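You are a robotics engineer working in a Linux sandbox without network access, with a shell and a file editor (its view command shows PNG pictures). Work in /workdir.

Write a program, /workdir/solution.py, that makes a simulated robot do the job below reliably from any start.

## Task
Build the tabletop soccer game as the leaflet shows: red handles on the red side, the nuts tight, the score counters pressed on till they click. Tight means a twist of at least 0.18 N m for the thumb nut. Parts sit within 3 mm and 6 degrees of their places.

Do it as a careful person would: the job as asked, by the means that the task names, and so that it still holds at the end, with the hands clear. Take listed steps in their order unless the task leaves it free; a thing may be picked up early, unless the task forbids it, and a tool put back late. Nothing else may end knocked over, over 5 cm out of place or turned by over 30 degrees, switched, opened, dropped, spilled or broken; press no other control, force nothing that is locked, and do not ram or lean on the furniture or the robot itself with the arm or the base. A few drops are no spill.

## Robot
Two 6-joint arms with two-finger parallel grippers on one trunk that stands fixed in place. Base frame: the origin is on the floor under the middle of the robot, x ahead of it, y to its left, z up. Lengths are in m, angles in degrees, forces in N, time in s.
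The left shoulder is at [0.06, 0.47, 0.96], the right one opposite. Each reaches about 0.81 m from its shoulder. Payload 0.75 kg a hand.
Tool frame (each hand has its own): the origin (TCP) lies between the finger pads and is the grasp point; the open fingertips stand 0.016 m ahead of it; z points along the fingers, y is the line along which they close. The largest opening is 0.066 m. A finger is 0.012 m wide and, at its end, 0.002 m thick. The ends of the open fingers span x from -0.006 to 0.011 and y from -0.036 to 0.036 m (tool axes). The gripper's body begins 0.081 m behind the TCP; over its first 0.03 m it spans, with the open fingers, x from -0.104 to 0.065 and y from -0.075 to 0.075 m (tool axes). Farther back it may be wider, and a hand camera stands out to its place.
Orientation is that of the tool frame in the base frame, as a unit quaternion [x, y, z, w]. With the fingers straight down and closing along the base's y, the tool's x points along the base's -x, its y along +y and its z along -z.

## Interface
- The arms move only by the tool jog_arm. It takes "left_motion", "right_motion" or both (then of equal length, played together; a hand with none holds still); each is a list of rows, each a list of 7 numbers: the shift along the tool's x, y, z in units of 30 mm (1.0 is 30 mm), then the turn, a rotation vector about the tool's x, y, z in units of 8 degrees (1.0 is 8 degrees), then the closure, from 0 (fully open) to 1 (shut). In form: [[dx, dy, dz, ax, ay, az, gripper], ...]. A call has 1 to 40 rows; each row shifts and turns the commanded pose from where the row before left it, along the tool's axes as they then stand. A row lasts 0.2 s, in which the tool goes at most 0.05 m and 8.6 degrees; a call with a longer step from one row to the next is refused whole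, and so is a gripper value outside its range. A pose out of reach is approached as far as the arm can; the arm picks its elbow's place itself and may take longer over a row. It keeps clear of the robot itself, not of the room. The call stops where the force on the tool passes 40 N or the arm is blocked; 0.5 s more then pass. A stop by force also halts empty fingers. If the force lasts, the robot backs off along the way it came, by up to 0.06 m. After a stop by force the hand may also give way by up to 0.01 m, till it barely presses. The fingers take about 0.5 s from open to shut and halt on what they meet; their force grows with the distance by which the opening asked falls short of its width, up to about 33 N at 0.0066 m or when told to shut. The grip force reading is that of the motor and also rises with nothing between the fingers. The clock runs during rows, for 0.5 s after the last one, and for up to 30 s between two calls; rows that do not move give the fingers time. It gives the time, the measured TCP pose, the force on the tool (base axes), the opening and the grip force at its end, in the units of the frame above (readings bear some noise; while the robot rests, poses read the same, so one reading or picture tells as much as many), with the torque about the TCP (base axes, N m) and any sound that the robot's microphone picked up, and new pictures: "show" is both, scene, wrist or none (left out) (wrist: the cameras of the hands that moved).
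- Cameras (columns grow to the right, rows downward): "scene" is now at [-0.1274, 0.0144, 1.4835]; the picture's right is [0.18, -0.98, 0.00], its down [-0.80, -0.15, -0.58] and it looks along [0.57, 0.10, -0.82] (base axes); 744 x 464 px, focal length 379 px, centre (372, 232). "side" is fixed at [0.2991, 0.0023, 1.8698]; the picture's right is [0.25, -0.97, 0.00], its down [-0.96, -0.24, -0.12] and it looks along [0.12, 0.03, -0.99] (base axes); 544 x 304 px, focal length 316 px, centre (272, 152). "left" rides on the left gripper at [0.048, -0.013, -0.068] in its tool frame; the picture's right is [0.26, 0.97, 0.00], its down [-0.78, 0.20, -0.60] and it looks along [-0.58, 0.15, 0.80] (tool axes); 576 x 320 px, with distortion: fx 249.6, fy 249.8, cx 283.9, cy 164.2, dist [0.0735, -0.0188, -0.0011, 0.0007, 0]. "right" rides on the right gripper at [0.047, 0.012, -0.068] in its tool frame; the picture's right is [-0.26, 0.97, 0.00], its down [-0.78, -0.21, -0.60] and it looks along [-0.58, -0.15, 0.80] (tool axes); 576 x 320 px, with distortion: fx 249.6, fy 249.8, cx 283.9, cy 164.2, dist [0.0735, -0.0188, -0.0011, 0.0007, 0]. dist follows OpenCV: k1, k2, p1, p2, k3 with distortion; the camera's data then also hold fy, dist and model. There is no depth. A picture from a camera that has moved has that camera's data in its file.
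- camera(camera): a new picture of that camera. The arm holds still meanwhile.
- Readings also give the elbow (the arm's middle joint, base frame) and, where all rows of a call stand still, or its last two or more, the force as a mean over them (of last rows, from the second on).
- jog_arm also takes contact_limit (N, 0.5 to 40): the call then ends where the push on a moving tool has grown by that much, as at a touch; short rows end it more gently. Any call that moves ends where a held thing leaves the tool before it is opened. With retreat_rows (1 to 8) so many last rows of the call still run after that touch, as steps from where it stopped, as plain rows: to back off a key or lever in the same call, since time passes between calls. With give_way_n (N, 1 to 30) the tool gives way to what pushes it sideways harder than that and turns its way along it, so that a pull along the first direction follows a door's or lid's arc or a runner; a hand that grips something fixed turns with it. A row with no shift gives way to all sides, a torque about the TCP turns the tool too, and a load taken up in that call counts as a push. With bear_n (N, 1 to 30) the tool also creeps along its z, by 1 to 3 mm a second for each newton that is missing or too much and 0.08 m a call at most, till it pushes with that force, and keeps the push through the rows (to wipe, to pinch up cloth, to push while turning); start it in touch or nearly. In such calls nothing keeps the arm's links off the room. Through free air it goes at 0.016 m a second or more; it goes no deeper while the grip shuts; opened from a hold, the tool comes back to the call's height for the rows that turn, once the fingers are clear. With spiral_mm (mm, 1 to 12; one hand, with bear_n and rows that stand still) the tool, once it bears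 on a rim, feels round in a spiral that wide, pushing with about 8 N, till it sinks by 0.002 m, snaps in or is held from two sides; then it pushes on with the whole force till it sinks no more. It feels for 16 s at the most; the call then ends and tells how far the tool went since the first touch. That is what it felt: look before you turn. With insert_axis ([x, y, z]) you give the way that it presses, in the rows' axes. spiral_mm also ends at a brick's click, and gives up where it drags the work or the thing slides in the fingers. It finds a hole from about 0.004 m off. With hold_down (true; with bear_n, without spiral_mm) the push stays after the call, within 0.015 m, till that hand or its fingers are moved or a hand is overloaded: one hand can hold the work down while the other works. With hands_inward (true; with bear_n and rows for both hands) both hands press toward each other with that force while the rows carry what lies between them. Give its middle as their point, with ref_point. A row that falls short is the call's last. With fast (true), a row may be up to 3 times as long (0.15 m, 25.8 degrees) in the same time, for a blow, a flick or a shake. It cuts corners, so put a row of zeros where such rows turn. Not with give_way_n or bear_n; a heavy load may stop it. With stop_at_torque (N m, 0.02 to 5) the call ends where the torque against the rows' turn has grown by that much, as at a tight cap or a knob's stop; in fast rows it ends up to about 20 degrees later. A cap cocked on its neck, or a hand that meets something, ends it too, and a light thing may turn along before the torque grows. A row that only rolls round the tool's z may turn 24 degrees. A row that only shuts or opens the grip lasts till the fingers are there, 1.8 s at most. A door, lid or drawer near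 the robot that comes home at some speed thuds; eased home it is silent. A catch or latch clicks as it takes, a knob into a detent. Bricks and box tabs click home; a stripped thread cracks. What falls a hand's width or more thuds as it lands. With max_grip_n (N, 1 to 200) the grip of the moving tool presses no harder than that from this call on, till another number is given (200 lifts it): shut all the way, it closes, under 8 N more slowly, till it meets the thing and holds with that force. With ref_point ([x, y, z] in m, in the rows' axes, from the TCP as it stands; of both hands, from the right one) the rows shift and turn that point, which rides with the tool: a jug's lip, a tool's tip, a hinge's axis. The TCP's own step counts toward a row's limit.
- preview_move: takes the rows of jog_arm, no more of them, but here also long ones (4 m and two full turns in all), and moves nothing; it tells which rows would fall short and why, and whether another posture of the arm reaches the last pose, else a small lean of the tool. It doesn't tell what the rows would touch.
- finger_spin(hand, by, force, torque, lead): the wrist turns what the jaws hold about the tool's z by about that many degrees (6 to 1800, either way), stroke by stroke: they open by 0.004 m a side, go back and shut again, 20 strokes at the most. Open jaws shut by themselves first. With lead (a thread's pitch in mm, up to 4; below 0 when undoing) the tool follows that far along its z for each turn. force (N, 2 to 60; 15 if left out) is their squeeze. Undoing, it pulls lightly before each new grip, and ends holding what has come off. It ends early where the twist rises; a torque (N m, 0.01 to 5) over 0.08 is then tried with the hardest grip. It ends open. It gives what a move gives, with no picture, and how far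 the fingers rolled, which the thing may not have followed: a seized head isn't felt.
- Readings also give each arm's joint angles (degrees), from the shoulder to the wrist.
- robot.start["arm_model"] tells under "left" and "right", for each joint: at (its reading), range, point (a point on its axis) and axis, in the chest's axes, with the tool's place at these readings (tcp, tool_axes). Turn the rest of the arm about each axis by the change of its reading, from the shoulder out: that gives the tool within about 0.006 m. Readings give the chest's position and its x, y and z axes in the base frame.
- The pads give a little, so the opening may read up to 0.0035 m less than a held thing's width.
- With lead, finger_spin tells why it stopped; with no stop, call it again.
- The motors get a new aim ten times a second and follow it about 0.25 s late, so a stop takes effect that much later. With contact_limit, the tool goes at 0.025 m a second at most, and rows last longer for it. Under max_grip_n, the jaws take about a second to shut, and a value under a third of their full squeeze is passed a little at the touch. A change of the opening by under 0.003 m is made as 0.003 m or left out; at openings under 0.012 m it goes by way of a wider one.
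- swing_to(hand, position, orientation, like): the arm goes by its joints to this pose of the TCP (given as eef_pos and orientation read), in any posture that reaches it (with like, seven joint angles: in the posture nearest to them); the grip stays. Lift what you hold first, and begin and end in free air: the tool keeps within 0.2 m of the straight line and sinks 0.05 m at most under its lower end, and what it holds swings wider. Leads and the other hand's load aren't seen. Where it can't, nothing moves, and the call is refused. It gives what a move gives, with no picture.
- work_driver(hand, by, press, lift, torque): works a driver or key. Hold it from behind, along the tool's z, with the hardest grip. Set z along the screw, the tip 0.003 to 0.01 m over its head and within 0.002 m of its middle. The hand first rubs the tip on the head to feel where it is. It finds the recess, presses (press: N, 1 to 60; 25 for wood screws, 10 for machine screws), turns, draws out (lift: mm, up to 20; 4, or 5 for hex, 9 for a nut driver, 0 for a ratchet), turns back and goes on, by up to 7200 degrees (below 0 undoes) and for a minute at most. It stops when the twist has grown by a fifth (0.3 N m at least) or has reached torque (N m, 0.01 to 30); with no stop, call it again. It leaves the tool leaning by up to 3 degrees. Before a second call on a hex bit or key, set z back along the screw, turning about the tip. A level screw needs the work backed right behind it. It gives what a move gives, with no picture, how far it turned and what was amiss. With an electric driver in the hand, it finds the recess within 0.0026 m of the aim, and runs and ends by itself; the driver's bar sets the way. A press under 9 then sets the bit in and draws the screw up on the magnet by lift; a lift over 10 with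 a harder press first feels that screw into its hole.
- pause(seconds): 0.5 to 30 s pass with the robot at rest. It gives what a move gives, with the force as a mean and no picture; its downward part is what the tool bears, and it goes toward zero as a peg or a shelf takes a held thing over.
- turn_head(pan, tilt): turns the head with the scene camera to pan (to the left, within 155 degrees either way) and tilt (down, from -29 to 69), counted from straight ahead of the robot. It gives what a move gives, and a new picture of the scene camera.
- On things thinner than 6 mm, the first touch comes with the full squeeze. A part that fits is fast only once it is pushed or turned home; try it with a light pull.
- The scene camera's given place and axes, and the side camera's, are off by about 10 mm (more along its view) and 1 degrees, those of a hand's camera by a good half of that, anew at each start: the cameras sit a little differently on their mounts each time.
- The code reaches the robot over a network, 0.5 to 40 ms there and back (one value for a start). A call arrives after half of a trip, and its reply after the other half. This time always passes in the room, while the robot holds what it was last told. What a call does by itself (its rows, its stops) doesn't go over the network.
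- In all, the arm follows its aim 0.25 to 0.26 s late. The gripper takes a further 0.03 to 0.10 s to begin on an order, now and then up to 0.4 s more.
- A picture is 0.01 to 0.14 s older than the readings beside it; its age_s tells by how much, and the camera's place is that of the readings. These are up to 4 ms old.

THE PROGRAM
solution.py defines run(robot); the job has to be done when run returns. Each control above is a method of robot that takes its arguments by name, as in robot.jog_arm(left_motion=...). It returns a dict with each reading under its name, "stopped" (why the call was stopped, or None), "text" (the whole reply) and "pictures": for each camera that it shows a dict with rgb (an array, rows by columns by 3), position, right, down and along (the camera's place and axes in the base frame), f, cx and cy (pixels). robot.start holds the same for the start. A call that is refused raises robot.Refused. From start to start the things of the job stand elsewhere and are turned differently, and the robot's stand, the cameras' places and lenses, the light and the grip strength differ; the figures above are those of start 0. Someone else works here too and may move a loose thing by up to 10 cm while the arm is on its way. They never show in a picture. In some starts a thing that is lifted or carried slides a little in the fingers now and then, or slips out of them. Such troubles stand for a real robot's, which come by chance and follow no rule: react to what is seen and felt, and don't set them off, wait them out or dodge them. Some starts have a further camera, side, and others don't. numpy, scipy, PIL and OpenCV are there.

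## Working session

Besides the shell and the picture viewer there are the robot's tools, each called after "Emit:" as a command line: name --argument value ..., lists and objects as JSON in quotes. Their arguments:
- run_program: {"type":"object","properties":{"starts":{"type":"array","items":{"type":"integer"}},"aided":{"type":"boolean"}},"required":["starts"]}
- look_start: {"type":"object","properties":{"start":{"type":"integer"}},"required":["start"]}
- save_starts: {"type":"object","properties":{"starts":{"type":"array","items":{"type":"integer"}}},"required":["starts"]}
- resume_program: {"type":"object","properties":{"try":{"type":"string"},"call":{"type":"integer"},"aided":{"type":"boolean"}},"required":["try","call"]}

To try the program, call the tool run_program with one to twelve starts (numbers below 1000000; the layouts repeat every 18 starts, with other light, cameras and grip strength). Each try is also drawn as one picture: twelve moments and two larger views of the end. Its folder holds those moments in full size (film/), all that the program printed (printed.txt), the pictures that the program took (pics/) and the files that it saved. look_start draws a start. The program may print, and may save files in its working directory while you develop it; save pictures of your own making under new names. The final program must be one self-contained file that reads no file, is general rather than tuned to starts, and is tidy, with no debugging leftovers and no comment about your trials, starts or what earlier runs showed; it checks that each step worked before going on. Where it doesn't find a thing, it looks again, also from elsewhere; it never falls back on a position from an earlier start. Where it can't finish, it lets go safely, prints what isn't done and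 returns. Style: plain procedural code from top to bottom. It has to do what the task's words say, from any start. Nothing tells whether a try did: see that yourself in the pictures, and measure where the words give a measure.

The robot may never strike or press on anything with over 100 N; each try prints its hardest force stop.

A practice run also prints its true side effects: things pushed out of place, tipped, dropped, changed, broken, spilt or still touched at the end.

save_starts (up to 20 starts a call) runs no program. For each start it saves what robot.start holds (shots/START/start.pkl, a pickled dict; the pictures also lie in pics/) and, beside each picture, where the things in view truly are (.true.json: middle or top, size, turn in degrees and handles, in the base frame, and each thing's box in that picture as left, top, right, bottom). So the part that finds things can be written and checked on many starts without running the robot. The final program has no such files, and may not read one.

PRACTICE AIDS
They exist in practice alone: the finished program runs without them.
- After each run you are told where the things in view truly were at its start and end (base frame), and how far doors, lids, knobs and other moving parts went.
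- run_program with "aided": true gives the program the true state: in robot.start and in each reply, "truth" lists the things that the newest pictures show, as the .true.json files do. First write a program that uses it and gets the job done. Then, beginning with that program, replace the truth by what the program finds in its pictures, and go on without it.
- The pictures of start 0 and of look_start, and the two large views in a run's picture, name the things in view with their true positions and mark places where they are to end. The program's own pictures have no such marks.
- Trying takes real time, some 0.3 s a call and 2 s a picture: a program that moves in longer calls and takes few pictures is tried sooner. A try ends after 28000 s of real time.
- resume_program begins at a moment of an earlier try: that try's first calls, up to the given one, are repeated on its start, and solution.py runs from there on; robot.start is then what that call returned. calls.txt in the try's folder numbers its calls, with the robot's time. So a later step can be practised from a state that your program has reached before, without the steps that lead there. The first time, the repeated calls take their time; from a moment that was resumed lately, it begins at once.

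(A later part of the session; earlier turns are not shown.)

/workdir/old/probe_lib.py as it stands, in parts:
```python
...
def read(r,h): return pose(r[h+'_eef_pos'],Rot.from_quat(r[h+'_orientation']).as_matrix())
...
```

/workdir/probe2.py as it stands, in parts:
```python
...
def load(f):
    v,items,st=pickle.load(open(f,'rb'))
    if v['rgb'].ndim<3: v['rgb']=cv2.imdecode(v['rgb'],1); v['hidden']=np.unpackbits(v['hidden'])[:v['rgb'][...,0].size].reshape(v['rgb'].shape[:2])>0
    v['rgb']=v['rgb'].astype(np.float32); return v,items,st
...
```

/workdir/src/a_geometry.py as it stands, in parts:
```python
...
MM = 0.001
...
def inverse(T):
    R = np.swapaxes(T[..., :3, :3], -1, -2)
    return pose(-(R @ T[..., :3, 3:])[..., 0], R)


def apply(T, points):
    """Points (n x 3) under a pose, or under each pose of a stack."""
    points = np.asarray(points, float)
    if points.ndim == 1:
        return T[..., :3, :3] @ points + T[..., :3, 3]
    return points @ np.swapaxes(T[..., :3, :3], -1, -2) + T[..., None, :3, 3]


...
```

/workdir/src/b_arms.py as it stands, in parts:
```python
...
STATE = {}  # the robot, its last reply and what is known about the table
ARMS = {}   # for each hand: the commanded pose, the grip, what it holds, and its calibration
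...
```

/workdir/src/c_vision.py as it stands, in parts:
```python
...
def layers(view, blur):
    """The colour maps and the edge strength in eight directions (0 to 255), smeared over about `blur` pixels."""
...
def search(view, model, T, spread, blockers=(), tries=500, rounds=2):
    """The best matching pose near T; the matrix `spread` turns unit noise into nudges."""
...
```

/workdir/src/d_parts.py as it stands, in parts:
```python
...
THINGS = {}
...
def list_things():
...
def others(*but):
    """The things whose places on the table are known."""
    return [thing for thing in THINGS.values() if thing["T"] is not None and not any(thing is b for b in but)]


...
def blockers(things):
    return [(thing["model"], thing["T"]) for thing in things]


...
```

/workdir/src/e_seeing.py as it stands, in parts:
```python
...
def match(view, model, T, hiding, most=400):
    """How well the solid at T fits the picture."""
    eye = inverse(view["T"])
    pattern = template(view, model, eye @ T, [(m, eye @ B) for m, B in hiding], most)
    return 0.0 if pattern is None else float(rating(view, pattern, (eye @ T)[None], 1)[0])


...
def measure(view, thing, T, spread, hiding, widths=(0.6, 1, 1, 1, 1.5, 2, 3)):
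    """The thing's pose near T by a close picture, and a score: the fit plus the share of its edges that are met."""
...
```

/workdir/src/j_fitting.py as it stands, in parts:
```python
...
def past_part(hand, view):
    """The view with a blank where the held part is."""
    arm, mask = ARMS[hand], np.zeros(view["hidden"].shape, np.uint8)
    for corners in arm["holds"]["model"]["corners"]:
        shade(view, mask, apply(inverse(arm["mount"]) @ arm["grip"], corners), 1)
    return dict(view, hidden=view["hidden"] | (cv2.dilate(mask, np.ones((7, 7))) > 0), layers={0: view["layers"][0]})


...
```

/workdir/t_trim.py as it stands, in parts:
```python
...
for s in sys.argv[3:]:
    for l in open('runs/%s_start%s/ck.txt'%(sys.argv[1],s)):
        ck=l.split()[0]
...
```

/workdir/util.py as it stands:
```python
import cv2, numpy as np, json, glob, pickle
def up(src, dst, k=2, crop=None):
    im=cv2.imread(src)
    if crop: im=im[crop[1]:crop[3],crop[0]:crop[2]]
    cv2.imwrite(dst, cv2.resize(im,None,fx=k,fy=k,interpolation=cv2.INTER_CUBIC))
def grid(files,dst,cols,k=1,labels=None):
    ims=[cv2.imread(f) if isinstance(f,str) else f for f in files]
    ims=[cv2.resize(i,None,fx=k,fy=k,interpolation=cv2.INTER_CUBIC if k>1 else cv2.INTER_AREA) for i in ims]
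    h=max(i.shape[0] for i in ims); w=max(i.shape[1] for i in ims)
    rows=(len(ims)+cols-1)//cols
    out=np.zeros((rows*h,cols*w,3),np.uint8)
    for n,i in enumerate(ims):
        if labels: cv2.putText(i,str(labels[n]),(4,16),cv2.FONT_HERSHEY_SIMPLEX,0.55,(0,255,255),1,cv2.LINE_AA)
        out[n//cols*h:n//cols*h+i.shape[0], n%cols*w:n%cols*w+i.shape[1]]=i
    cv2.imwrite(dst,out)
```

```bash
cd /workdir && for s in 36 47 39 50 45 49 53 37 38 40 51 52; do echo "-- $s"; grep -E "^plan (red|blue) counter|^aside|shove" runs/042_start$s/log.txt | uniq | cut -c1-130 | head -12; done; sed -n 1,120p src/d_parts.py
```

```text
-- 36
aside blue counter right 1.9 34 30 w60 (437.0 -225.6 754.5 yaw -88.5 tilt 90.0)
aside nut 2 right 0.7 3 0 w27 (402.1 -159.9 748.0 yaw -74.6 tilt 0.0)
plan red counter right 4.8 0.1 33 50 w60 (388.3 -165.5 748.0 yaw 168.5 tilt 0.0) False
plan red counter right 0.0 0.0 1 0 w16 (407.6 -68.9 814.0 yaw -101.7 tilt 0.0) True
plan blue counter right 10.4 0.0 1 0 w60 (423.3 -200.3 755.7 yaw -40.4 tilt 90.0) False
plan blue counter right 5.2 0.0 42 50 w60 (516.0 55.5 820.0 yaw -161.7 tilt 0.0) False
plan blue counter left 0.2 0.1 19 20 w16 (465.1 214.1 814.0 yaw 78.5 tilt 0.0) True
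-- 47
aside red counter right 1.5 16 0 w60 (425.9 -197.7 755.5 yaw -54.9 tilt 90.0)
plan red counter right 5.4 0.0 41 50 w60 (448.7 32.5 820.0 yaw -179.1 tilt 0.0) False
plan red counter left 0.1 0.0 11 10 w16 (364.9 174.4 814.0 yaw 90.9 tilt 0.0) True
plan blue counter right 9.4 0.0 0 0 w60 (330.1 -213.3 754.7 yaw 151.9 tilt 90.0) False
plan blue counter right 5.9 0.0 41 50 w60 (449.3 -22.9 820.0 yaw -179.3 tilt 0.0) False
plan blue counter right 0.1 0.1 10 10 w16 (369.6 -113.5 814.0 yaw -89.3 tilt 0.0) True
-- 39
plan blue counter right 7.2 0.0 30 60 w60 (462.0 10.8 820.0 yaw 179.5 tilt 0.0) False
plan blue counter left 0.2 0.1 19 20 w16 (382.0 182.5 814.0 yaw 89.5 tilt 0.0) True
plan red counter right 9.6 0.0 21 20 w60 (362.9 -229.8 754.8 yaw 150.4 tilt 90.0) False
plan red counter right 5.8 0.0 41 50 w60 (378.7 -204.9 747.4 yaw -30.5 tilt 0.0) False
plan red counter right 0.0 0.0 1 0 w16 (379.5 -106.4 814.0 yaw -90.6 tilt 0.0) True
-- 50
plan red counter right 5.6 0.0 41 50 w60 (436.6 11.7 820.0 yaw 171.6 tilt 0.0) False
plan red counter left 0.2 0.1 10 10 w16 (385.2 219.1 814.0 yaw -98.4 tilt 0.0) True
plan blue counter right 9.1 0.0 1 0 w60 (312.9 -181.4 755.3 yaw 112.6 tilt 90.0) False
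plan blue counter right 5.9 0.0 41 50 w60 (384.9 -145.0 747.3 yaw -68.4 tilt 0.0) False
plan blue counter right 0.0 0.0 0 0 w16 (341.8 -64.8 814.0 yaw -98.3 tilt 0.0) True
-- 45
plan blue counter right 8.4 0.0 2 0 w60 (432.4 -136.1 756.3 yaw 176.8 tilt 90.0) False
plan blue counter right 4.8 0.0 41 50 w60 (390.2 -190.1 747.5 yaw 176.9 tilt 0.0) False
plan blue counter right 0.1 0.0 9 10 w16 (400.2 -10.1 814.0 yaw 86.8 tilt 0.0) True
plan red counter right 12.2 0.1 10 0 w60 (396.3 -200.8 755.7 yaw -91.9 tilt 90.0) False
plan red counter left 7.7 0.0 50 40 w60 (489.7 133.4 820.0 yaw -3.0 tilt 0.0) False
plan red counter left 9.9 0.0 50 40 w60 (488.9 129.9 820.0 yaw -3.0 tilt 0.0) False
plan red counter left 11.6 0.0 49 40 w60 (489.2 129.3 820.0 yaw -3.0 tilt 0.0) False
plan red counter right 13.0 0.0 1 0 w60 (408.8 -109.7 755.9 yaw -32.0 tilt 90.0) False
plan red counter right 9.6 0.0 51 40 w60 (418.9 -164.1 747.5 yaw -93.1 tilt 0.0) False
plan red counter right 4.7 0.0 39 40 w16 (485.8 75.9 820.0 yaw 176.9 tilt 0.0) False
plan red counter left 0.1 0.0 10 10 w16 (416.2 277.3 814.0 yaw 86.7 tilt 0.0) True
-- 49
  shove [1. 0. 0.] inf
plan blue counter right 0.0 0.0 2 0 w16 (406.8 -80.6 814.0 yaw -92.9 tilt 0.0) True
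plan red counter right 9.8 0.2 13 20 w60 (414.0 -233.4 752.6 yaw -31.7 tilt 90.0) False
plan red counter right 10.0 0.2 17 30 w60 (414.9 -207.3 756.7 yaw -31.7 tilt 90.0) False
plan red counter right 11.2 0.5 30 20 w28 (414.0 -205.6 756.7 yaw 177.1 tilt 90.0) False
plan red counter right 5.4 0.0 37 50 w60 (493.1 5.3 820.0 yaw 177.3 tilt 0.0) False
plan red counter right 6.7 0.0 53 40 w60 (491.7 7.0 820.0 yaw -2.9 tilt 0.0) False
plan red counter right 7.6 0.0 40 50 w60 (492.6 5.0 820.0 yaw -2.8 tilt 0.0) False
plan red counter right 8.5 0.0 51 40 w60 (493.1 5.2 820.0 yaw 177.3 tilt 0.0) False
plan red counter right 9.1 0.0 41 50 w60 (493.0 5.8 820.0 yaw 177.2 tilt 0.0) False
plan red counter right 8.4 0.0 42 50 w60 (492.8 5.5 820.0 yaw 177.2 tilt 0.0) False
plan red counter right 9.7 0.0 6 0 w60 (443.2 -181.7 756.2 yaw -31.7 tilt 90.0) False
-- 53
aside red counter right 1.6 18 10 w60 (406.6 -161.4 756.0 yaw 179.0 tilt 90.0)
plan blue counter right 5.5 0.0 41 50 w60 (437.6 -207.6 747.2 yaw 176.3 tilt 0.0) False
plan blue counter right 1.0 0.0 1 0 w16 (392.5 -78.7 814.0 yaw -93.8 tilt 0.0) True
plan red counter right 10.4 0.0 1 0 w28 (424.3 -206.1 755.7 yaw 176.3 tilt 90.0) False
plan red counter right 5.6 0.0 41 50 w60 (479.4 5.6 820.0 yaw -3.9 tilt 0.0) False
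plan red counter left 0.5 0.2 19 20 w16 (412.1 208.8 814.0 yaw 86.2 tilt 0.0) True
-- 37
aside red counter right 2.3 7 10 w60 (527.7 -268.6 753.4 yaw -0.6 tilt 90.0)
plan blue counter right 9.1 0.1 10 10 w60 (397.3 -230.4 754.8 yaw -28.7 tilt 90.0) False
plan blue counter right 6.6 0.0 30 60 w60 (464.3 -40.4 820.0 yaw -179.7 tilt 0.0) False
plan blue counter right 0.1 0.1 11 10 w16 (383.4 -130.9 814.0 yaw -89.8 tilt 0.0) True
plan red counter right 8.9 0.0 1 0 w60 (342.5 -257.9 755.5 yaw 151.4 tilt 90.0) False
plan red counter right 5.4 0.0 40 50 w60 (463.5 41.0 820.0 yaw 0.3 tilt 0.0) False
plan red counter left 0.1 0.1 8 10 w16 (382.9 156.1 814.0 yaw 90.1 tilt 0.0) True
-- 38
plan blue counter right 5.5 0.0 40 50 w60 (335.9 -240.7 748.1 yaw -17.6 tilt 0.0) False
plan blue counter right 0.0 0.0 1 0 w16 (364.4 -61.3 814.0 yaw -107.6 tilt 0.0) True
plan red counter right 5.4 0.0 41 50 w60 (330.8 100.3 820.0 yaw -167.6 tilt 0.0) False
plan red counter left 0.0 0.0 1 0 w16 (451.6 213.0 814.0 yaw -107.5 tilt 0.0) True
-- 40
aside red counter right 1.2 6 0 w60 (365.5 -228.3 756.1 yaw -115.3 tilt 90.0)
plan blue counter right 0.0 0.0 1 0 w16 (380.3 -125.0 814.0 yaw -91.1 tilt 0.0) True
plan red counter right 10.0 0.0 9 10 w60 (391.9 -251.3 755.2 yaw -29.9 tilt 90.0) False
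plan red counter right 6.2 0.0 31 60 w60 (465.8 43.1 820.0 yaw 179.0 tilt 0.0) False
plan red counter left inf inf 95 0 w60 (385.1 161.7 814.0 yaw 89.1 tilt 0.0) True
  shove [1. 0. 0.] 160.0603073792141
plan red counter left inf inf 91 0 w60 (386.0 161.4 814.0 yaw 89.0 tilt 0.0) True
  shove [ 0.87 -0.5   0.  ] 120.06165071583399
plan red counter left inf inf 90 0 w60 (386.8 161.4 814.0 yaw 89.1 tilt 0.0) True
  shove [ 0.87 -0.5   0.  ] 120.0626171699638
plan red counter left inf inf 90 0 w60 (386.3 162.9 814.0 yaw 89.0 tilt 0.0) True
  shove [ 0.87 -0.5   0.  ] 120.06377753395563
-- 51
aside nut 1 right 0.0 3 0 w27 (497.7 -196.2 747.7 yaw -108.6 tilt 0.0)
plan blue counter right 5.6 0.0 41 50 w60 (455.3 -42.8 820.0 yaw 177.7 tilt 0.0) False
plan blue counter right 0.1 0.0 11 10 w16 (372.1 -130.3 814.0 yaw -92.2 tilt 0.0) True
plan red counter right 9.8 0.2 16 0 w60 (354.5 -228.2 755.8 yaw -2.4 tilt 90.0) False
plan red counter right 6.2 0.0 40 50 w60 (459.6 37.1 820.0 yaw 177.4 tilt 0.0) False
plan red counter left 0.1 0.1 8 10 w16 (382.8 158.0 814.0 yaw 87.7 tilt 0.0) True
-- 52
plan blue counter right 5.6 0.0 40 50 w60 (435.8 -11.4 820.0 yaw 171.5 tilt 0.0) False
plan blue counter right 0.1 0.1 9 10 w16 (342.4 -89.2 814.0 yaw -98.6 tilt 0.0) True
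plan red counter right 9.6 0.0 10 10 w60 (325.3 -199.5 755.1 yaw 52.5 tilt 90.0) False
plan red counter right 5.8 0.0 40 50 w60 (440.1 15.1 820.0 yaw -8.5 tilt 0.0) False
plan red counter left 0.2 0.1 11 10 w16 (385.9 195.8 814.0 yaw 81.6 tilt 0.0) True


# ---------------------------------------------------------------- the parts of the game (mm)

STUDS = np.array([[x, y, 80] for x in (-125, 125) for y in (-81, 81)]) * MM
BOX_RIM = np.array([[x, y, 0] for x in np.linspace(-167, 167, 23) for y in np.linspace(-87, 87, 13) if abs(x) == 167 or abs(y) == 87]) * MM


def bead(radius, half_length, axis, at):
    return lathe([(half_length * np.sin(a), radius * np.cos(a)) for a in np.array([-70, -25, 25, 70]) * DEG], axis, at, 10)


def box_solid():
    """+x is the blue end and +y the blue side."""
    pieces = [("brown", block(-167, 167, -87, 87, 0, 10)), ("green", block(-125, 125, -75, 75, 9, 10.05)),
              ("other", block(-0.8, 0.8, -75, 75, 9, 10.1))]
    for s, colour in ((1, "blue"), (-1, "red")):
        pieces += [("other", block(s * 87.5, s * 125, -35, 35, 9, 10.1)), (colour, block(s * 89, s * 123.5, -33.5, 33.5, 9, 10.15)),
                   (colour, block(-133, 133, s * 76, s * 87.1, 18, 40.5)), ("yellow", block(-137, 137, s * 75, s * 87, 10, 52))]
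        cuts = [-137, -95, -32, 32, 95, 137]
        for k in range(5):
            left, right = k > 0, k < 4
            a, b = cuts[k] + 4.6 * left, cuts[k + 1] - 4.6 * right
            side = [(a, 51), (a, 62), (a + 3 * left, 68), (b - 3 * right, 68), (b, 62), (b, 51)]
            pieces.append(("yellow", prism(side, 1, s * 75, s * 87)))
        for t in (1, -1):
            pieces += [("yellow", block(s * a, s * b, t * c, t * d, 10, 68))
                       for a, b, c, d in ((125, 137, 41, 76), (125, 128.6, 36, 42), (133.4, 137, 36, 42))]
            pieces.append(("other", lathe([(67, 2.9), (87.6, 2.9), (89, 2.1)], at=(s * 125, t * 81, 0), sides=12)))
    return solid(pieces)


def goal_solid(colour):
    """Open toward -x, with a tongue on each side and two pegs on its roof."""
    pieces = [(colour, block(0, 38, -35, 35, 58, 64)), (colour, block(35, 38, -35, 35, 0, 63)),
              ("other", block(34.8, 37, -31, 31, 0.05, 58))]
    for s in (1, -1):
        pieces += [(colour, block(0, 38, s * 31, s * 35, 0, 63)), (colour, block(4, 8, s * 34, s * 40, 0, 58)),
                   (colour, lathe([(63, 3), (70.5, 3), (71, 2.5)], at=(19, s * 17, 0), sides=12))]
    return solid(pieces, rounding=1)


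def rod_solid(colour, players):
    """The shaft lies along y, with the handle at -y."""
    pieces = [("black", lathe([(-109, 4), (111, 4)], 1, sides=12)),
              (colour, lathe([(-108, 9.6), (-142, 10.3), (-151, 8.8), (-154, 5.8)], 1, sides=12))]
    pieces += [("black", lathe([(y - 4, 7), (y + 4, 7)], 1, sides=12)) for y in (-55, 55)]
    for y in players:
        pieces += [("other", bead(6, 6, 2, (0, y, 14))), (colour, block(-5.5, 5.5, y - 8, y + 8, -10, 9)),
                   ("other", block(-5.3, 5.3, y - 7.9, y + 7.9, -21, -9)), (colour, block(-2.7, 2.7, y - 4.5, y + 4.5, -34, -20)),
                   ("black", block(-4, 4, y - 6.5, y + 6.5, -42, -33))]
    return solid(pieces)


def rail_solid():
    return solid([("brown", block(-139, 139, -10, 10, 0, 12))]
                 + [("other", lathe([(-0.05, 3.9), (12.05, 3.9)], at=(x, 0, 0), sides=12)) for x in (-125, 125)], rounding=0.8)


def nut_solid():
    return solid([("black", lathe([(4, 13.4), (15, 13.4)])), ("black", lathe([(0, 8), (5, 8)], sides=12)),
                  ("other", lathe([(-0.05, 3.4), (15.05, 3.4)], sides=12))], rounding=0.8)


def counter_solid(colour):
    pieces = [("cream", block(-8, 8, -30, 30, 0, 9))] + [(colour, bead(7.3, 4.2, 1, (0, k * 9.2, 20))) for k in range(-2, 3)]
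    for s in (1, -1):
        pieces += [("cream", block(-8, 8, s * 26, s * 30, 8, 28)), ("other", lathe([(-0.05, 3.6), (9.05, 3.6)], at=(0, s * 17, 0), sides=10))]
    return solid(pieces)


def board_solid():
    return solid([("tan", block(-130, 130, -165, 165, 0, 8))] + [("tan", block(25, 125, y - 5, y + 5, 7, 16)) for y in (-75, 75)], 4)


def rack_solid():
    return solid([("tan", block(-115, 115, -150, 150, 0, 8))] + [("tan", block(-108, 108, y - 5, y + 5, 7, 64)) for y in (-71, 89)], 4)


def finger_section(z, width):
    """The corners of one finger's cross-section at this place along the tool, with the fingers `width` apart."""
    k = (16 - z) / 36
    return np.array([[x, width / MM / 2 + y, z] for x in (-2.5 - 12.4 * k, 7.5 + 7.5 * k) for y in (3.45 * k, min(1.5 + 15.8 * k, 42))])


def finger_pieces(width, back):
    return [("black", np.vstack([finger_section(16, width), finger_section(back, width)]) * [1, s, 1]) for s in (1, -1)]


def resting(model, turns):
    """The poses in which the solid, turned in these ways, lies on the plane z = 0."""
    return [shift(z=-apply(R, np.vstack(model["corners"]))[:, 2].min()) @ R for R in turns]


THINGS = {}


def add_thing(name, kind, model, colour, anchor, grain, rests):
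    """A thing shows `colour` at its point `anchor`, and is searched for on a grid of `grain` mm. T is its pose, once seen.
    It is `checked` once a hand's camera has seen it there, `fast` when tight or clicked home, and `fitted` when its step is done."""
    corners = np.vstack(model["corners"])
    THINGS[name] = dict(name=name, kind=kind, model=model, colour=COLOURS.index(colour), anchor=np.array(anchor) * MM, grain=grain,
                        rests=rests, corners=corners, middle=(corners.min(0) + corners.max(0)) / 2, T=None,
                        checked=False, fast=False, fitted=False, misses=0, asides=0, facing=0.15 * UP * (kind == "nut"))


def list_things():
    THINGS.clear()
    level = np.eye(4)
    add_thing("box", "box", box_solid(), "green", (0, 0, 10), 12, [level])
    add_thing("board", "tray", board_solid(), "tan", (0, 0, 8), 14, [level])
    add_thing("rack", "tray", rack_solid(), "tan", (0, -110, 8), 14, [level])
    for colour in ("red", "blue"):
        model = goal_solid(colour)
        add_thing(colour + " goal", "goal", model, colour, (19, 0, 61), 6,
                  resting(model, [level, turn("y", 90), turn("y", -90), turn("x", 86), turn("x", -86)]))
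    for role, players in (("striker", (-30, 30)), ("keeper", (0,))):
        for colour in ("red", "blue"):
            model = rod_solid(colour, players)
            add_thing("%s %s rod" % (colour, role), "rod", model, colour, (0, -130, 0), 6,
```

```bash
cd /workdir && cat dev.py | head -40; cat t_w60.py | head -40; sed -n 120,215p src/d_parts.py
```

```text
import glob,pickle,sys,time,os
from util import up,grid
for _f in sorted(glob.glob('/workdir/src/*.py')): exec(compile(open(_f).read(),_f,'exec'))
exec(open('/workdir/probe2.py').read())
if 'TABLE' not in globals(): TABLE=.74
def loadrun(run):
    L=pickle.load(open(glob.glob(f'/workdir/runs/{run:03d}_*/log.pkl')[0],'rb'))
    return L,lambda i:view_of(L[i][4]['pictures'][L[i][1]])
def draw(v,items,k=3,flip=True,crop=None,gamma=1,blockers=()):
    im=cv2.resize((255*(v['rgb'][:,:,::-1]/255)**gamma).astype(np.uint8),None,fx=k,fy=k,interpolation=cv2.INTER_CUBIC)
    eye=inverse(v['T']); allp=[]
    for m,T in items:
        p,n,_,_=outline(v,m,eye@T,[(a,eye@b) for a,b in blockers],4000)
        if not len(p): continue
        uv=project(v,apply(eye@T,p)); allp.append(uv)
        for p in (uv+.5)*k-.5: cv2.circle(im,tuple(int(x*16) for x in p),10,(255,0,255),-1,cv2.LINE_AA,4)
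    if crop=='auto':
        uv=np.vstack(allp); a=np.maximum(uv.min(0)-15,0).astype(int); b=(uv.max(0)+15).astype(int)
        im=im[int(a[1]*k):int(b[1]*k),int(a[0]*k):int(b[0]*k)]; crop=None
    if flip: im=im[::-1,::-1].copy()
    if crop: im=im[int(crop[1]*k):int(crop[3]*k),int(crop[0]*k):int(crop[2]*k)].copy()
    return im.copy()
def fitto(im,w,h):
    s=min(w/im.shape[1],h/im.shape[0]); return cv2.resize(im,None,fx=s,fy=s,interpolation=cv2.INTER_AREA if s<1 else cv2.INTER_CUBIC)
def readpose(r,h): return pose(r[h+'_eef_pos'],Rotation.from_quat(r[h+'_orientation']).as_matrix())
def jointsof(r,h): return np.array(r[h+'_joint angles'])[[0,1,3,4,5,6]]*([1]*6 if h=='right' else [-1,1,1,-1,1,-1])
def wedge(w,s,back=-55):
    k=(16-back)/36
    return np.array([[-5,0,16],[5,0,16],[-5,1.53,16],[5,1.53,16]]+[[x,y,back] for x in (-5-12.4*k,5+7.5*k) for y in (3.45*k,1.53+15.77*k)])*[1,s,1]+[0,s*w*500,0]
def hidefingers(v,G,w,grow=5):
    m=np.zeros(v['hidden'].shape,np.uint8)
    for s in (1,-1):
        cv2.fillConvexPoly(m,cv2.convexHull(project(v,apply(inverse(G),wedge(w,s)*MM)).round().astype(np.int32)),1)
    v['hidden']=v['hidden']|(cv2.dilate(m,np.ones((grow,grow)))>0)
def world(i):
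    s,t=pickle.load(open('/workdir/cache/w%d.pkl'%i,'rb')); list_things(); STATE.clear(); STATE.update(s)
    for n in t: THINGS[n]['T']=t[n]
    a=pickle.load(open('/workdir/runs/012_start0/ck_cal.pkl','rb'))[0]
    for h in HANDS: ARMS[h]=a[h]
def topview(k=1):
import re,glob,sys,numpy as np
for d in sorted(glob.glob('runs/0[34][0-9]_start*/log.txt')):
    if not re.search('runs/0(39|40|41|42)',d): continue
    L=open(d).read().split('\n'); out=[]
    for i,l in enumerate(L):
        m=re.match(r'(plan|aside) (\w+) counter (\w+) \S+ (?:\S+ )?(\d+) (\d+) w(\d+)',l)
        if m:
            seg=L[i+1:i+14]; dn=next((s for s in seg if s.startswith('  down')),None); ok=False
            for s in seg:
                if s.startswith('look') or 'counter:' in s: break
                if s.startswith('  shut'): ok=True
            if dn: out.append('%s%s/w%s%s'%(m[3][0].upper(),m[4],m[6],'' if ok else '!'+re.search(r'\[([^\]]*)\]',dn)[1].replace('  ',' ')[:16]))
    print(d[5:-8],' '.join(out))
            add_thing("%s %s rod" % (colour, role), "rod", model, colour, (0, -130, 0), 6,
                      [shift(z=50 * MM)] + resting(model, [turn("x", 14), turn("y", 90), turn("y", -90)]))
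    for number in (1, 2):
        model = rail_solid()
        add_thing("rail %d" % number, "rail", model, "brown", (0, 0, 6), 6, resting(model, [level, turn("x", 90)]))
    for colour in ("red", "blue"):
        model = counter_solid(colour)
        add_thing(colour + " counter", "counter", model, colour, (0, 0, 20), 4, resting(model, [level, turn("y", 90), turn("y", 180)]))
    for number in (1, 2, 3, 4):
        model = nut_solid()
        add_thing("nut %d" % number, "nut", model, "black", (0, 0, 9), 4, resting(model, [turn("y", a) for a in (0, 22, 42, 90, 180)]))


def middle_of(thing, T=None):
    return apply(thing["T"] if T is None else T, thing["middle"])


def levelled(T):
    return shift(*T[:2, 3], TABLE) @ turn("z", yaw_of(T))


def distance_from_box(poses, points):
    """For each pose of the box and each point: how far the point lies beside the box."""
    return length(np.maximum(np.abs(apply(inverse(poses), points)) - BOX_RIM.max(0), 0)[..., :2])


def others(*but):
    """The things whose places on the table are known."""
    return [thing for thing in THINGS.values() if thing["T"] is not None and not any(thing is b for b in but)]


def is_fixture(thing):
    return thing["fitted"] or thing["kind"] in ("box", "tray")


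def fixtures(*but):
    return [thing for thing in others(*but) if is_fixture(thing)]


def loose(*but):
    return [thing for thing in others(*but) if not is_fixture(thing)]


def place(thing, T):
    """Notes a new pose of the thing (None: it is lost). What is fitted to the box goes along with it."""
    thing["T"] = T
    if thing["kind"] == "box":
        if T is not None:
            STATE["blue end"] = T[:3, 0]
        for part in THINGS.values():
            if part["fitted"]:
                part["T"] = None if T is None else T @ part["seat"]


def blockers(things):
    return [(thing["model"], thing["T"]) for thing in things]


def doubt(thing, T, mm):
    """A spread for the thing's pose (a matrix): shifts, and turns about its own axes, that move it by about `mm`."""
    radii = np.array([length(np.delete(thing["corners"] - thing["middle"], k, 1)).max() for k in range(3)])
    spread = np.eye(6) * mm
    most = dict(nut=(20, 20, 0.1), rail=(4, 20, 20)).get(thing["kind"], 20)
    spread[3:, 3:] = T[:3, :3] * np.minimum(mm * MM / radii / DEG, most)
    return spread


# ---------------------------------------------------------------- a map of heights over the table

CELL = 2 * MM
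MAP_CORNER, MAP_SIZE = np.array([0.1, -0.8]), (400, 850)


def cells_of(points):
    index = np.rint((points[..., :2] - MAP_CORNER) / CELL).astype(int)
    return index[..., 0].clip(0, MAP_SIZE[0] - 1), index[..., 1].clip(0, MAP_SIZE[1] - 1)


def heights_of(things):
    heights = np.full(MAP_SIZE, TABLE, np.float32)
    for thing in things:
        if thing.get("mapped") is not thing["T"]:
            i, j = cells_of(apply(thing["T"], thing["corners"]))
            patch = np.s_[i.min():i.max() + 1, j.min():j.max() + 1]
            spots = MAP_CORNER + CELL * np.moveaxis(np.mgrid[patch], 0, -1)
            above = np.r_[middle_of(thing)[:2], TABLE + 20]
            rays = np.c_[(spots.reshape(-1, 2) - above[:2]) / 20, -np.ones(spots[..., 0].size)]
            depth = np.concatenate([cast(thing["model"], shift(*-above) @ thing["T"], part)[0] for part in np.array_split(rays, len(rays) // 2000 + 1)])
            thing.update(mapped=thing["T"], patch=patch, top=(above[2] - depth).reshape(spots.shape[:2]))
        heights[thing["patch"]] = np.maximum(heights[thing["patch"]], thing["top"])
    return heights


def widened(heights, mm):
    size = 2 * round(mm * MM / CELL) + 1
    return cv2.dilate(heights, cv2.getStructuringElement(cv2.MORPH_ELLIPSE, (size, size)))
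```

```bash
cd /workdir && cat > t_railset.py <<'E'
# what would measuring the box have changed at set-downs on a rail
from dev import *
import re
for s in sys.argv[2:]:
    d='runs/%s_start%s/'%(sys.argv[1],s); L=open(d+'log.txt').read().split('\n')
    A,S,t,n=pickle.load(open(d+'ck_nut_1.pkl','rb')); list_things(); STATE.clear(); STATE.update(S)
    for i,l in enumerate(L):
        m=re.match(r'plan (\w+ counter) (\w+) .* \((\S+) (\S+) 820.0 ',l)
        if not m: continue
        seg=L[i+1:i+14]; h=next((x for x in seg if x.startswith('  in hand')),None)
        if h is None or any('counter:' in x for x in seg[:seg.index(h)]): continue
        k=int(re.search(r' v(\d+)',h)[1]); v,items,st=load(glob.glob(d+'view_%03d_*'%k)[0])
        for nme in st: THINGS[nme].update(st[nme])
        hand=m[2]; ARMS[hand]=dict(A[hand],holds=THINGS[m[1]],grip=inverse(v['tool'])@items[0][1])
        layers(v,1); box=THINGS['box']; mm=2
        T,score=measure(past_part(hand,v),box,box['T'],np.diag([mm, mm, 0.5 * mm, 0.15 * mm, 0.15 * mm, 0.3 * mm]),blockers(others(box)))
        p=np.array([float(m[3]),float(m[4]),820])*MM; q=apply(T@inverse(box['T']),p)
        nxt=next((x for x in L[i+1:] if x.startswith('look '+m[1])),'')
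        print(s,l[5:75],'| score %.2f'%score,((q-p)/MM).round(1),'in box',(apply(inverse(T),p)/MM).round(1),'|',re.search(r'\[.*?\]',h)[0],nxt[-45:])
E
python t_railset.py 042 36 47 39 50 45 49 53 37 38 40 51 52
```

```text
36 blue counter right 5.2 0.0 42 50 w60 (516.0 55.5 820.0 yaw -161.7 tilt | score 1.63 [-0.9  0.4  0.1] in box [ -0.2 -81.9  79.9] | [-0.6 -0.7  1.4  0.2  0.5  0. ] r 1.29 (515.9 57.6 818.6 yaw -162.3 tilt 1.8)
47 red counter right 5.4 0.0 41 50 w60 (448.7 32.5 820.0 yaw -179.1 tilt  | score 1.59 [-0.5 -0.8  0.2] in box [-0.8 81.5 79.8] | [ 0.7  0.  -1.1  0.1 -0.4  0.2] r 1.01 (449.4 34.0 818.9 yaw -178.2 tilt 0.9)
47 blue counter right 5.9 0.0 41 50 w60 (449.3 -22.9 820.0 yaw -179.3 til | score 1.65 [-0.2  0.5  0.4] in box [54.5 81.2 79.6] | [ 0.7  0.2 -1.2 -0.7 -0.3 -0.4]  1.21 (449.8 -23.4 819.4 yaw -179.0 tilt 0.5)
39 blue counter right 7.2 0.0 30 60 w60 (462.0 10.8 820.0 yaw 179.5 tilt  | score 1.34 [-0.7 -0.9  0.6] in box [-26.1 -81.7  79.4] | [ 1.9  0.3 -3.9  0.3  4.5  0.2] er 1.18 (465.9 11.2 818.7 yaw 179.0 tilt 0.3)
50 red counter right 5.6 0.0 41 50 w60 (436.6 11.7 820.0 yaw 171.6 tilt 0 | score 1.69 [-0.9  0.   0.4] in box [53.9 81.8 79.6] | [ 0.3 -0.  -0.7 -0.3 -0.1  0.2] er 1.19 (438.5 11.6 818.7 yaw 171.0 tilt 0.2)
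45 red counter right 4.7 0.0 39 40 w16 (485.8 75.9 820.0 yaw 176.9 tilt 0 | score 1.56 [-0.7  0.5  0.1] in box [54.4 81.7 79.9] | [-0.1  0.2 -1.1 -0.4 -2.4 -0.1] er 1.17 (485.3 79.2 818.2 yaw 178.4 tilt 0.5)
53 red counter right 5.6 0.0 41 50 w60 (479.4 5.6 820.0 yaw -3.9 tilt 0.0 | score 1.68 [0.7 0.7 0.8] in box [54.7 80.4 79.2] | [-0.3 -0.2  0.6  1.3 -0.1  0.3] nter 1.32 (479.8 7.2 819.1 yaw -2.8 tilt 1.4)
37 blue counter right 6.6 0.0 30 60 w60 (464.3 -40.4 820.0 yaw -179.7 til | score 1.52 [-0.9 -1.4  0.8] in box [52.6 82.  79.2] | [ 1.3  0.2 -2.   0.6  3.7  0.3] r 1.12 (468.3 -38.5 818.6 yaw 178.8 tilt 0.9)
37 red counter right 5.4 0.0 40 50 w60 (463.5 41.0 820.0 yaw 0.3 tilt 0.0 | score 1.42 [ 0.3 -2.   0.4] in box [-29.   80.7  79.6] | [ 0.3 -0.  -0.7 -0.6 -0.1 -0.5] ter 1.17 (465.0 41.8 818.9 yaw -0.5 tilt 1.8)
38 red counter right 5.4 0.0 41 50 w60 (330.8 100.3 820.0 yaw -167.6 tilt | score 1.43 [-0.7  0.5 -0.1] in box [  0.3 -80.2  80.1] | [-0.  -0.3 -0.6  1.6 -0.7  0.7]  1.24 (333.9 100.0 819.1 yaw -166.2 tilt 0.7)
40 red counter right 6.2 0.0 31 60 w60 (465.8 43.1 820.0 yaw 179.0 tilt 0 | score 1.56 [-0.   0.5  0.3] in box [-26.4  81.1  79.7] | [ 0.6  0.4 -1.7 -0.5  1.8  0. ] ter 0.7 (465.8 43.1 820.0 yaw 179.0 tilt 0.0)
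51 blue counter right 5.6 0.0 41 50 w60 (455.3 -42.8 820.0 yaw 177.7 tilt | score 1.54 [ 0.8 -1.   0.5] in box [53.  80.2 79.5] | [ 0.5  0.1 -2.   0.7  0.1 -0.3] r 1.14 (458.5 -41.2 819.0 yaw 178.8 tilt 1.5)
51 red counter right 6.2 0.0 40 50 w60 (459.6 37.1 820.0 yaw 177.4 tilt 0 | score 1.68 [-0.1  0.  -0. ] in box [-27.   81.1  80. ] | [ 0.6  0.3 -1.3 -0.3  0.1 -0.4] er 1.25 (460.8 37.8 818.7 yaw 176.6 tilt 1.6)
52 blue counter right 5.6 0.0 40 50 w60 (435.8 -11.4 820.0 yaw 171.5 tilt | score 1.69 [ 0.3 -0.5  0.5] in box [53.6 80.7 79.5] | [-0.3 -0.   0.6  0.6  2.1  0.2] r 1.13 (436.8 -12.4 820.2 yaw 171.3 tilt 0.8)
52 red counter right 5.8 0.0 40 50 w60 (440.1 15.1 820.0 yaw -8.5 tilt 0. | score 1.58 [-0.  -0.1  0.3] in box [26.9 81.  79.7] | [-1.1  0.3  2.7 -1.  -2.  -0.5] unter 1.1 (439.4 8.7 819.7 yaw -5.7 tilt 0.1)
```

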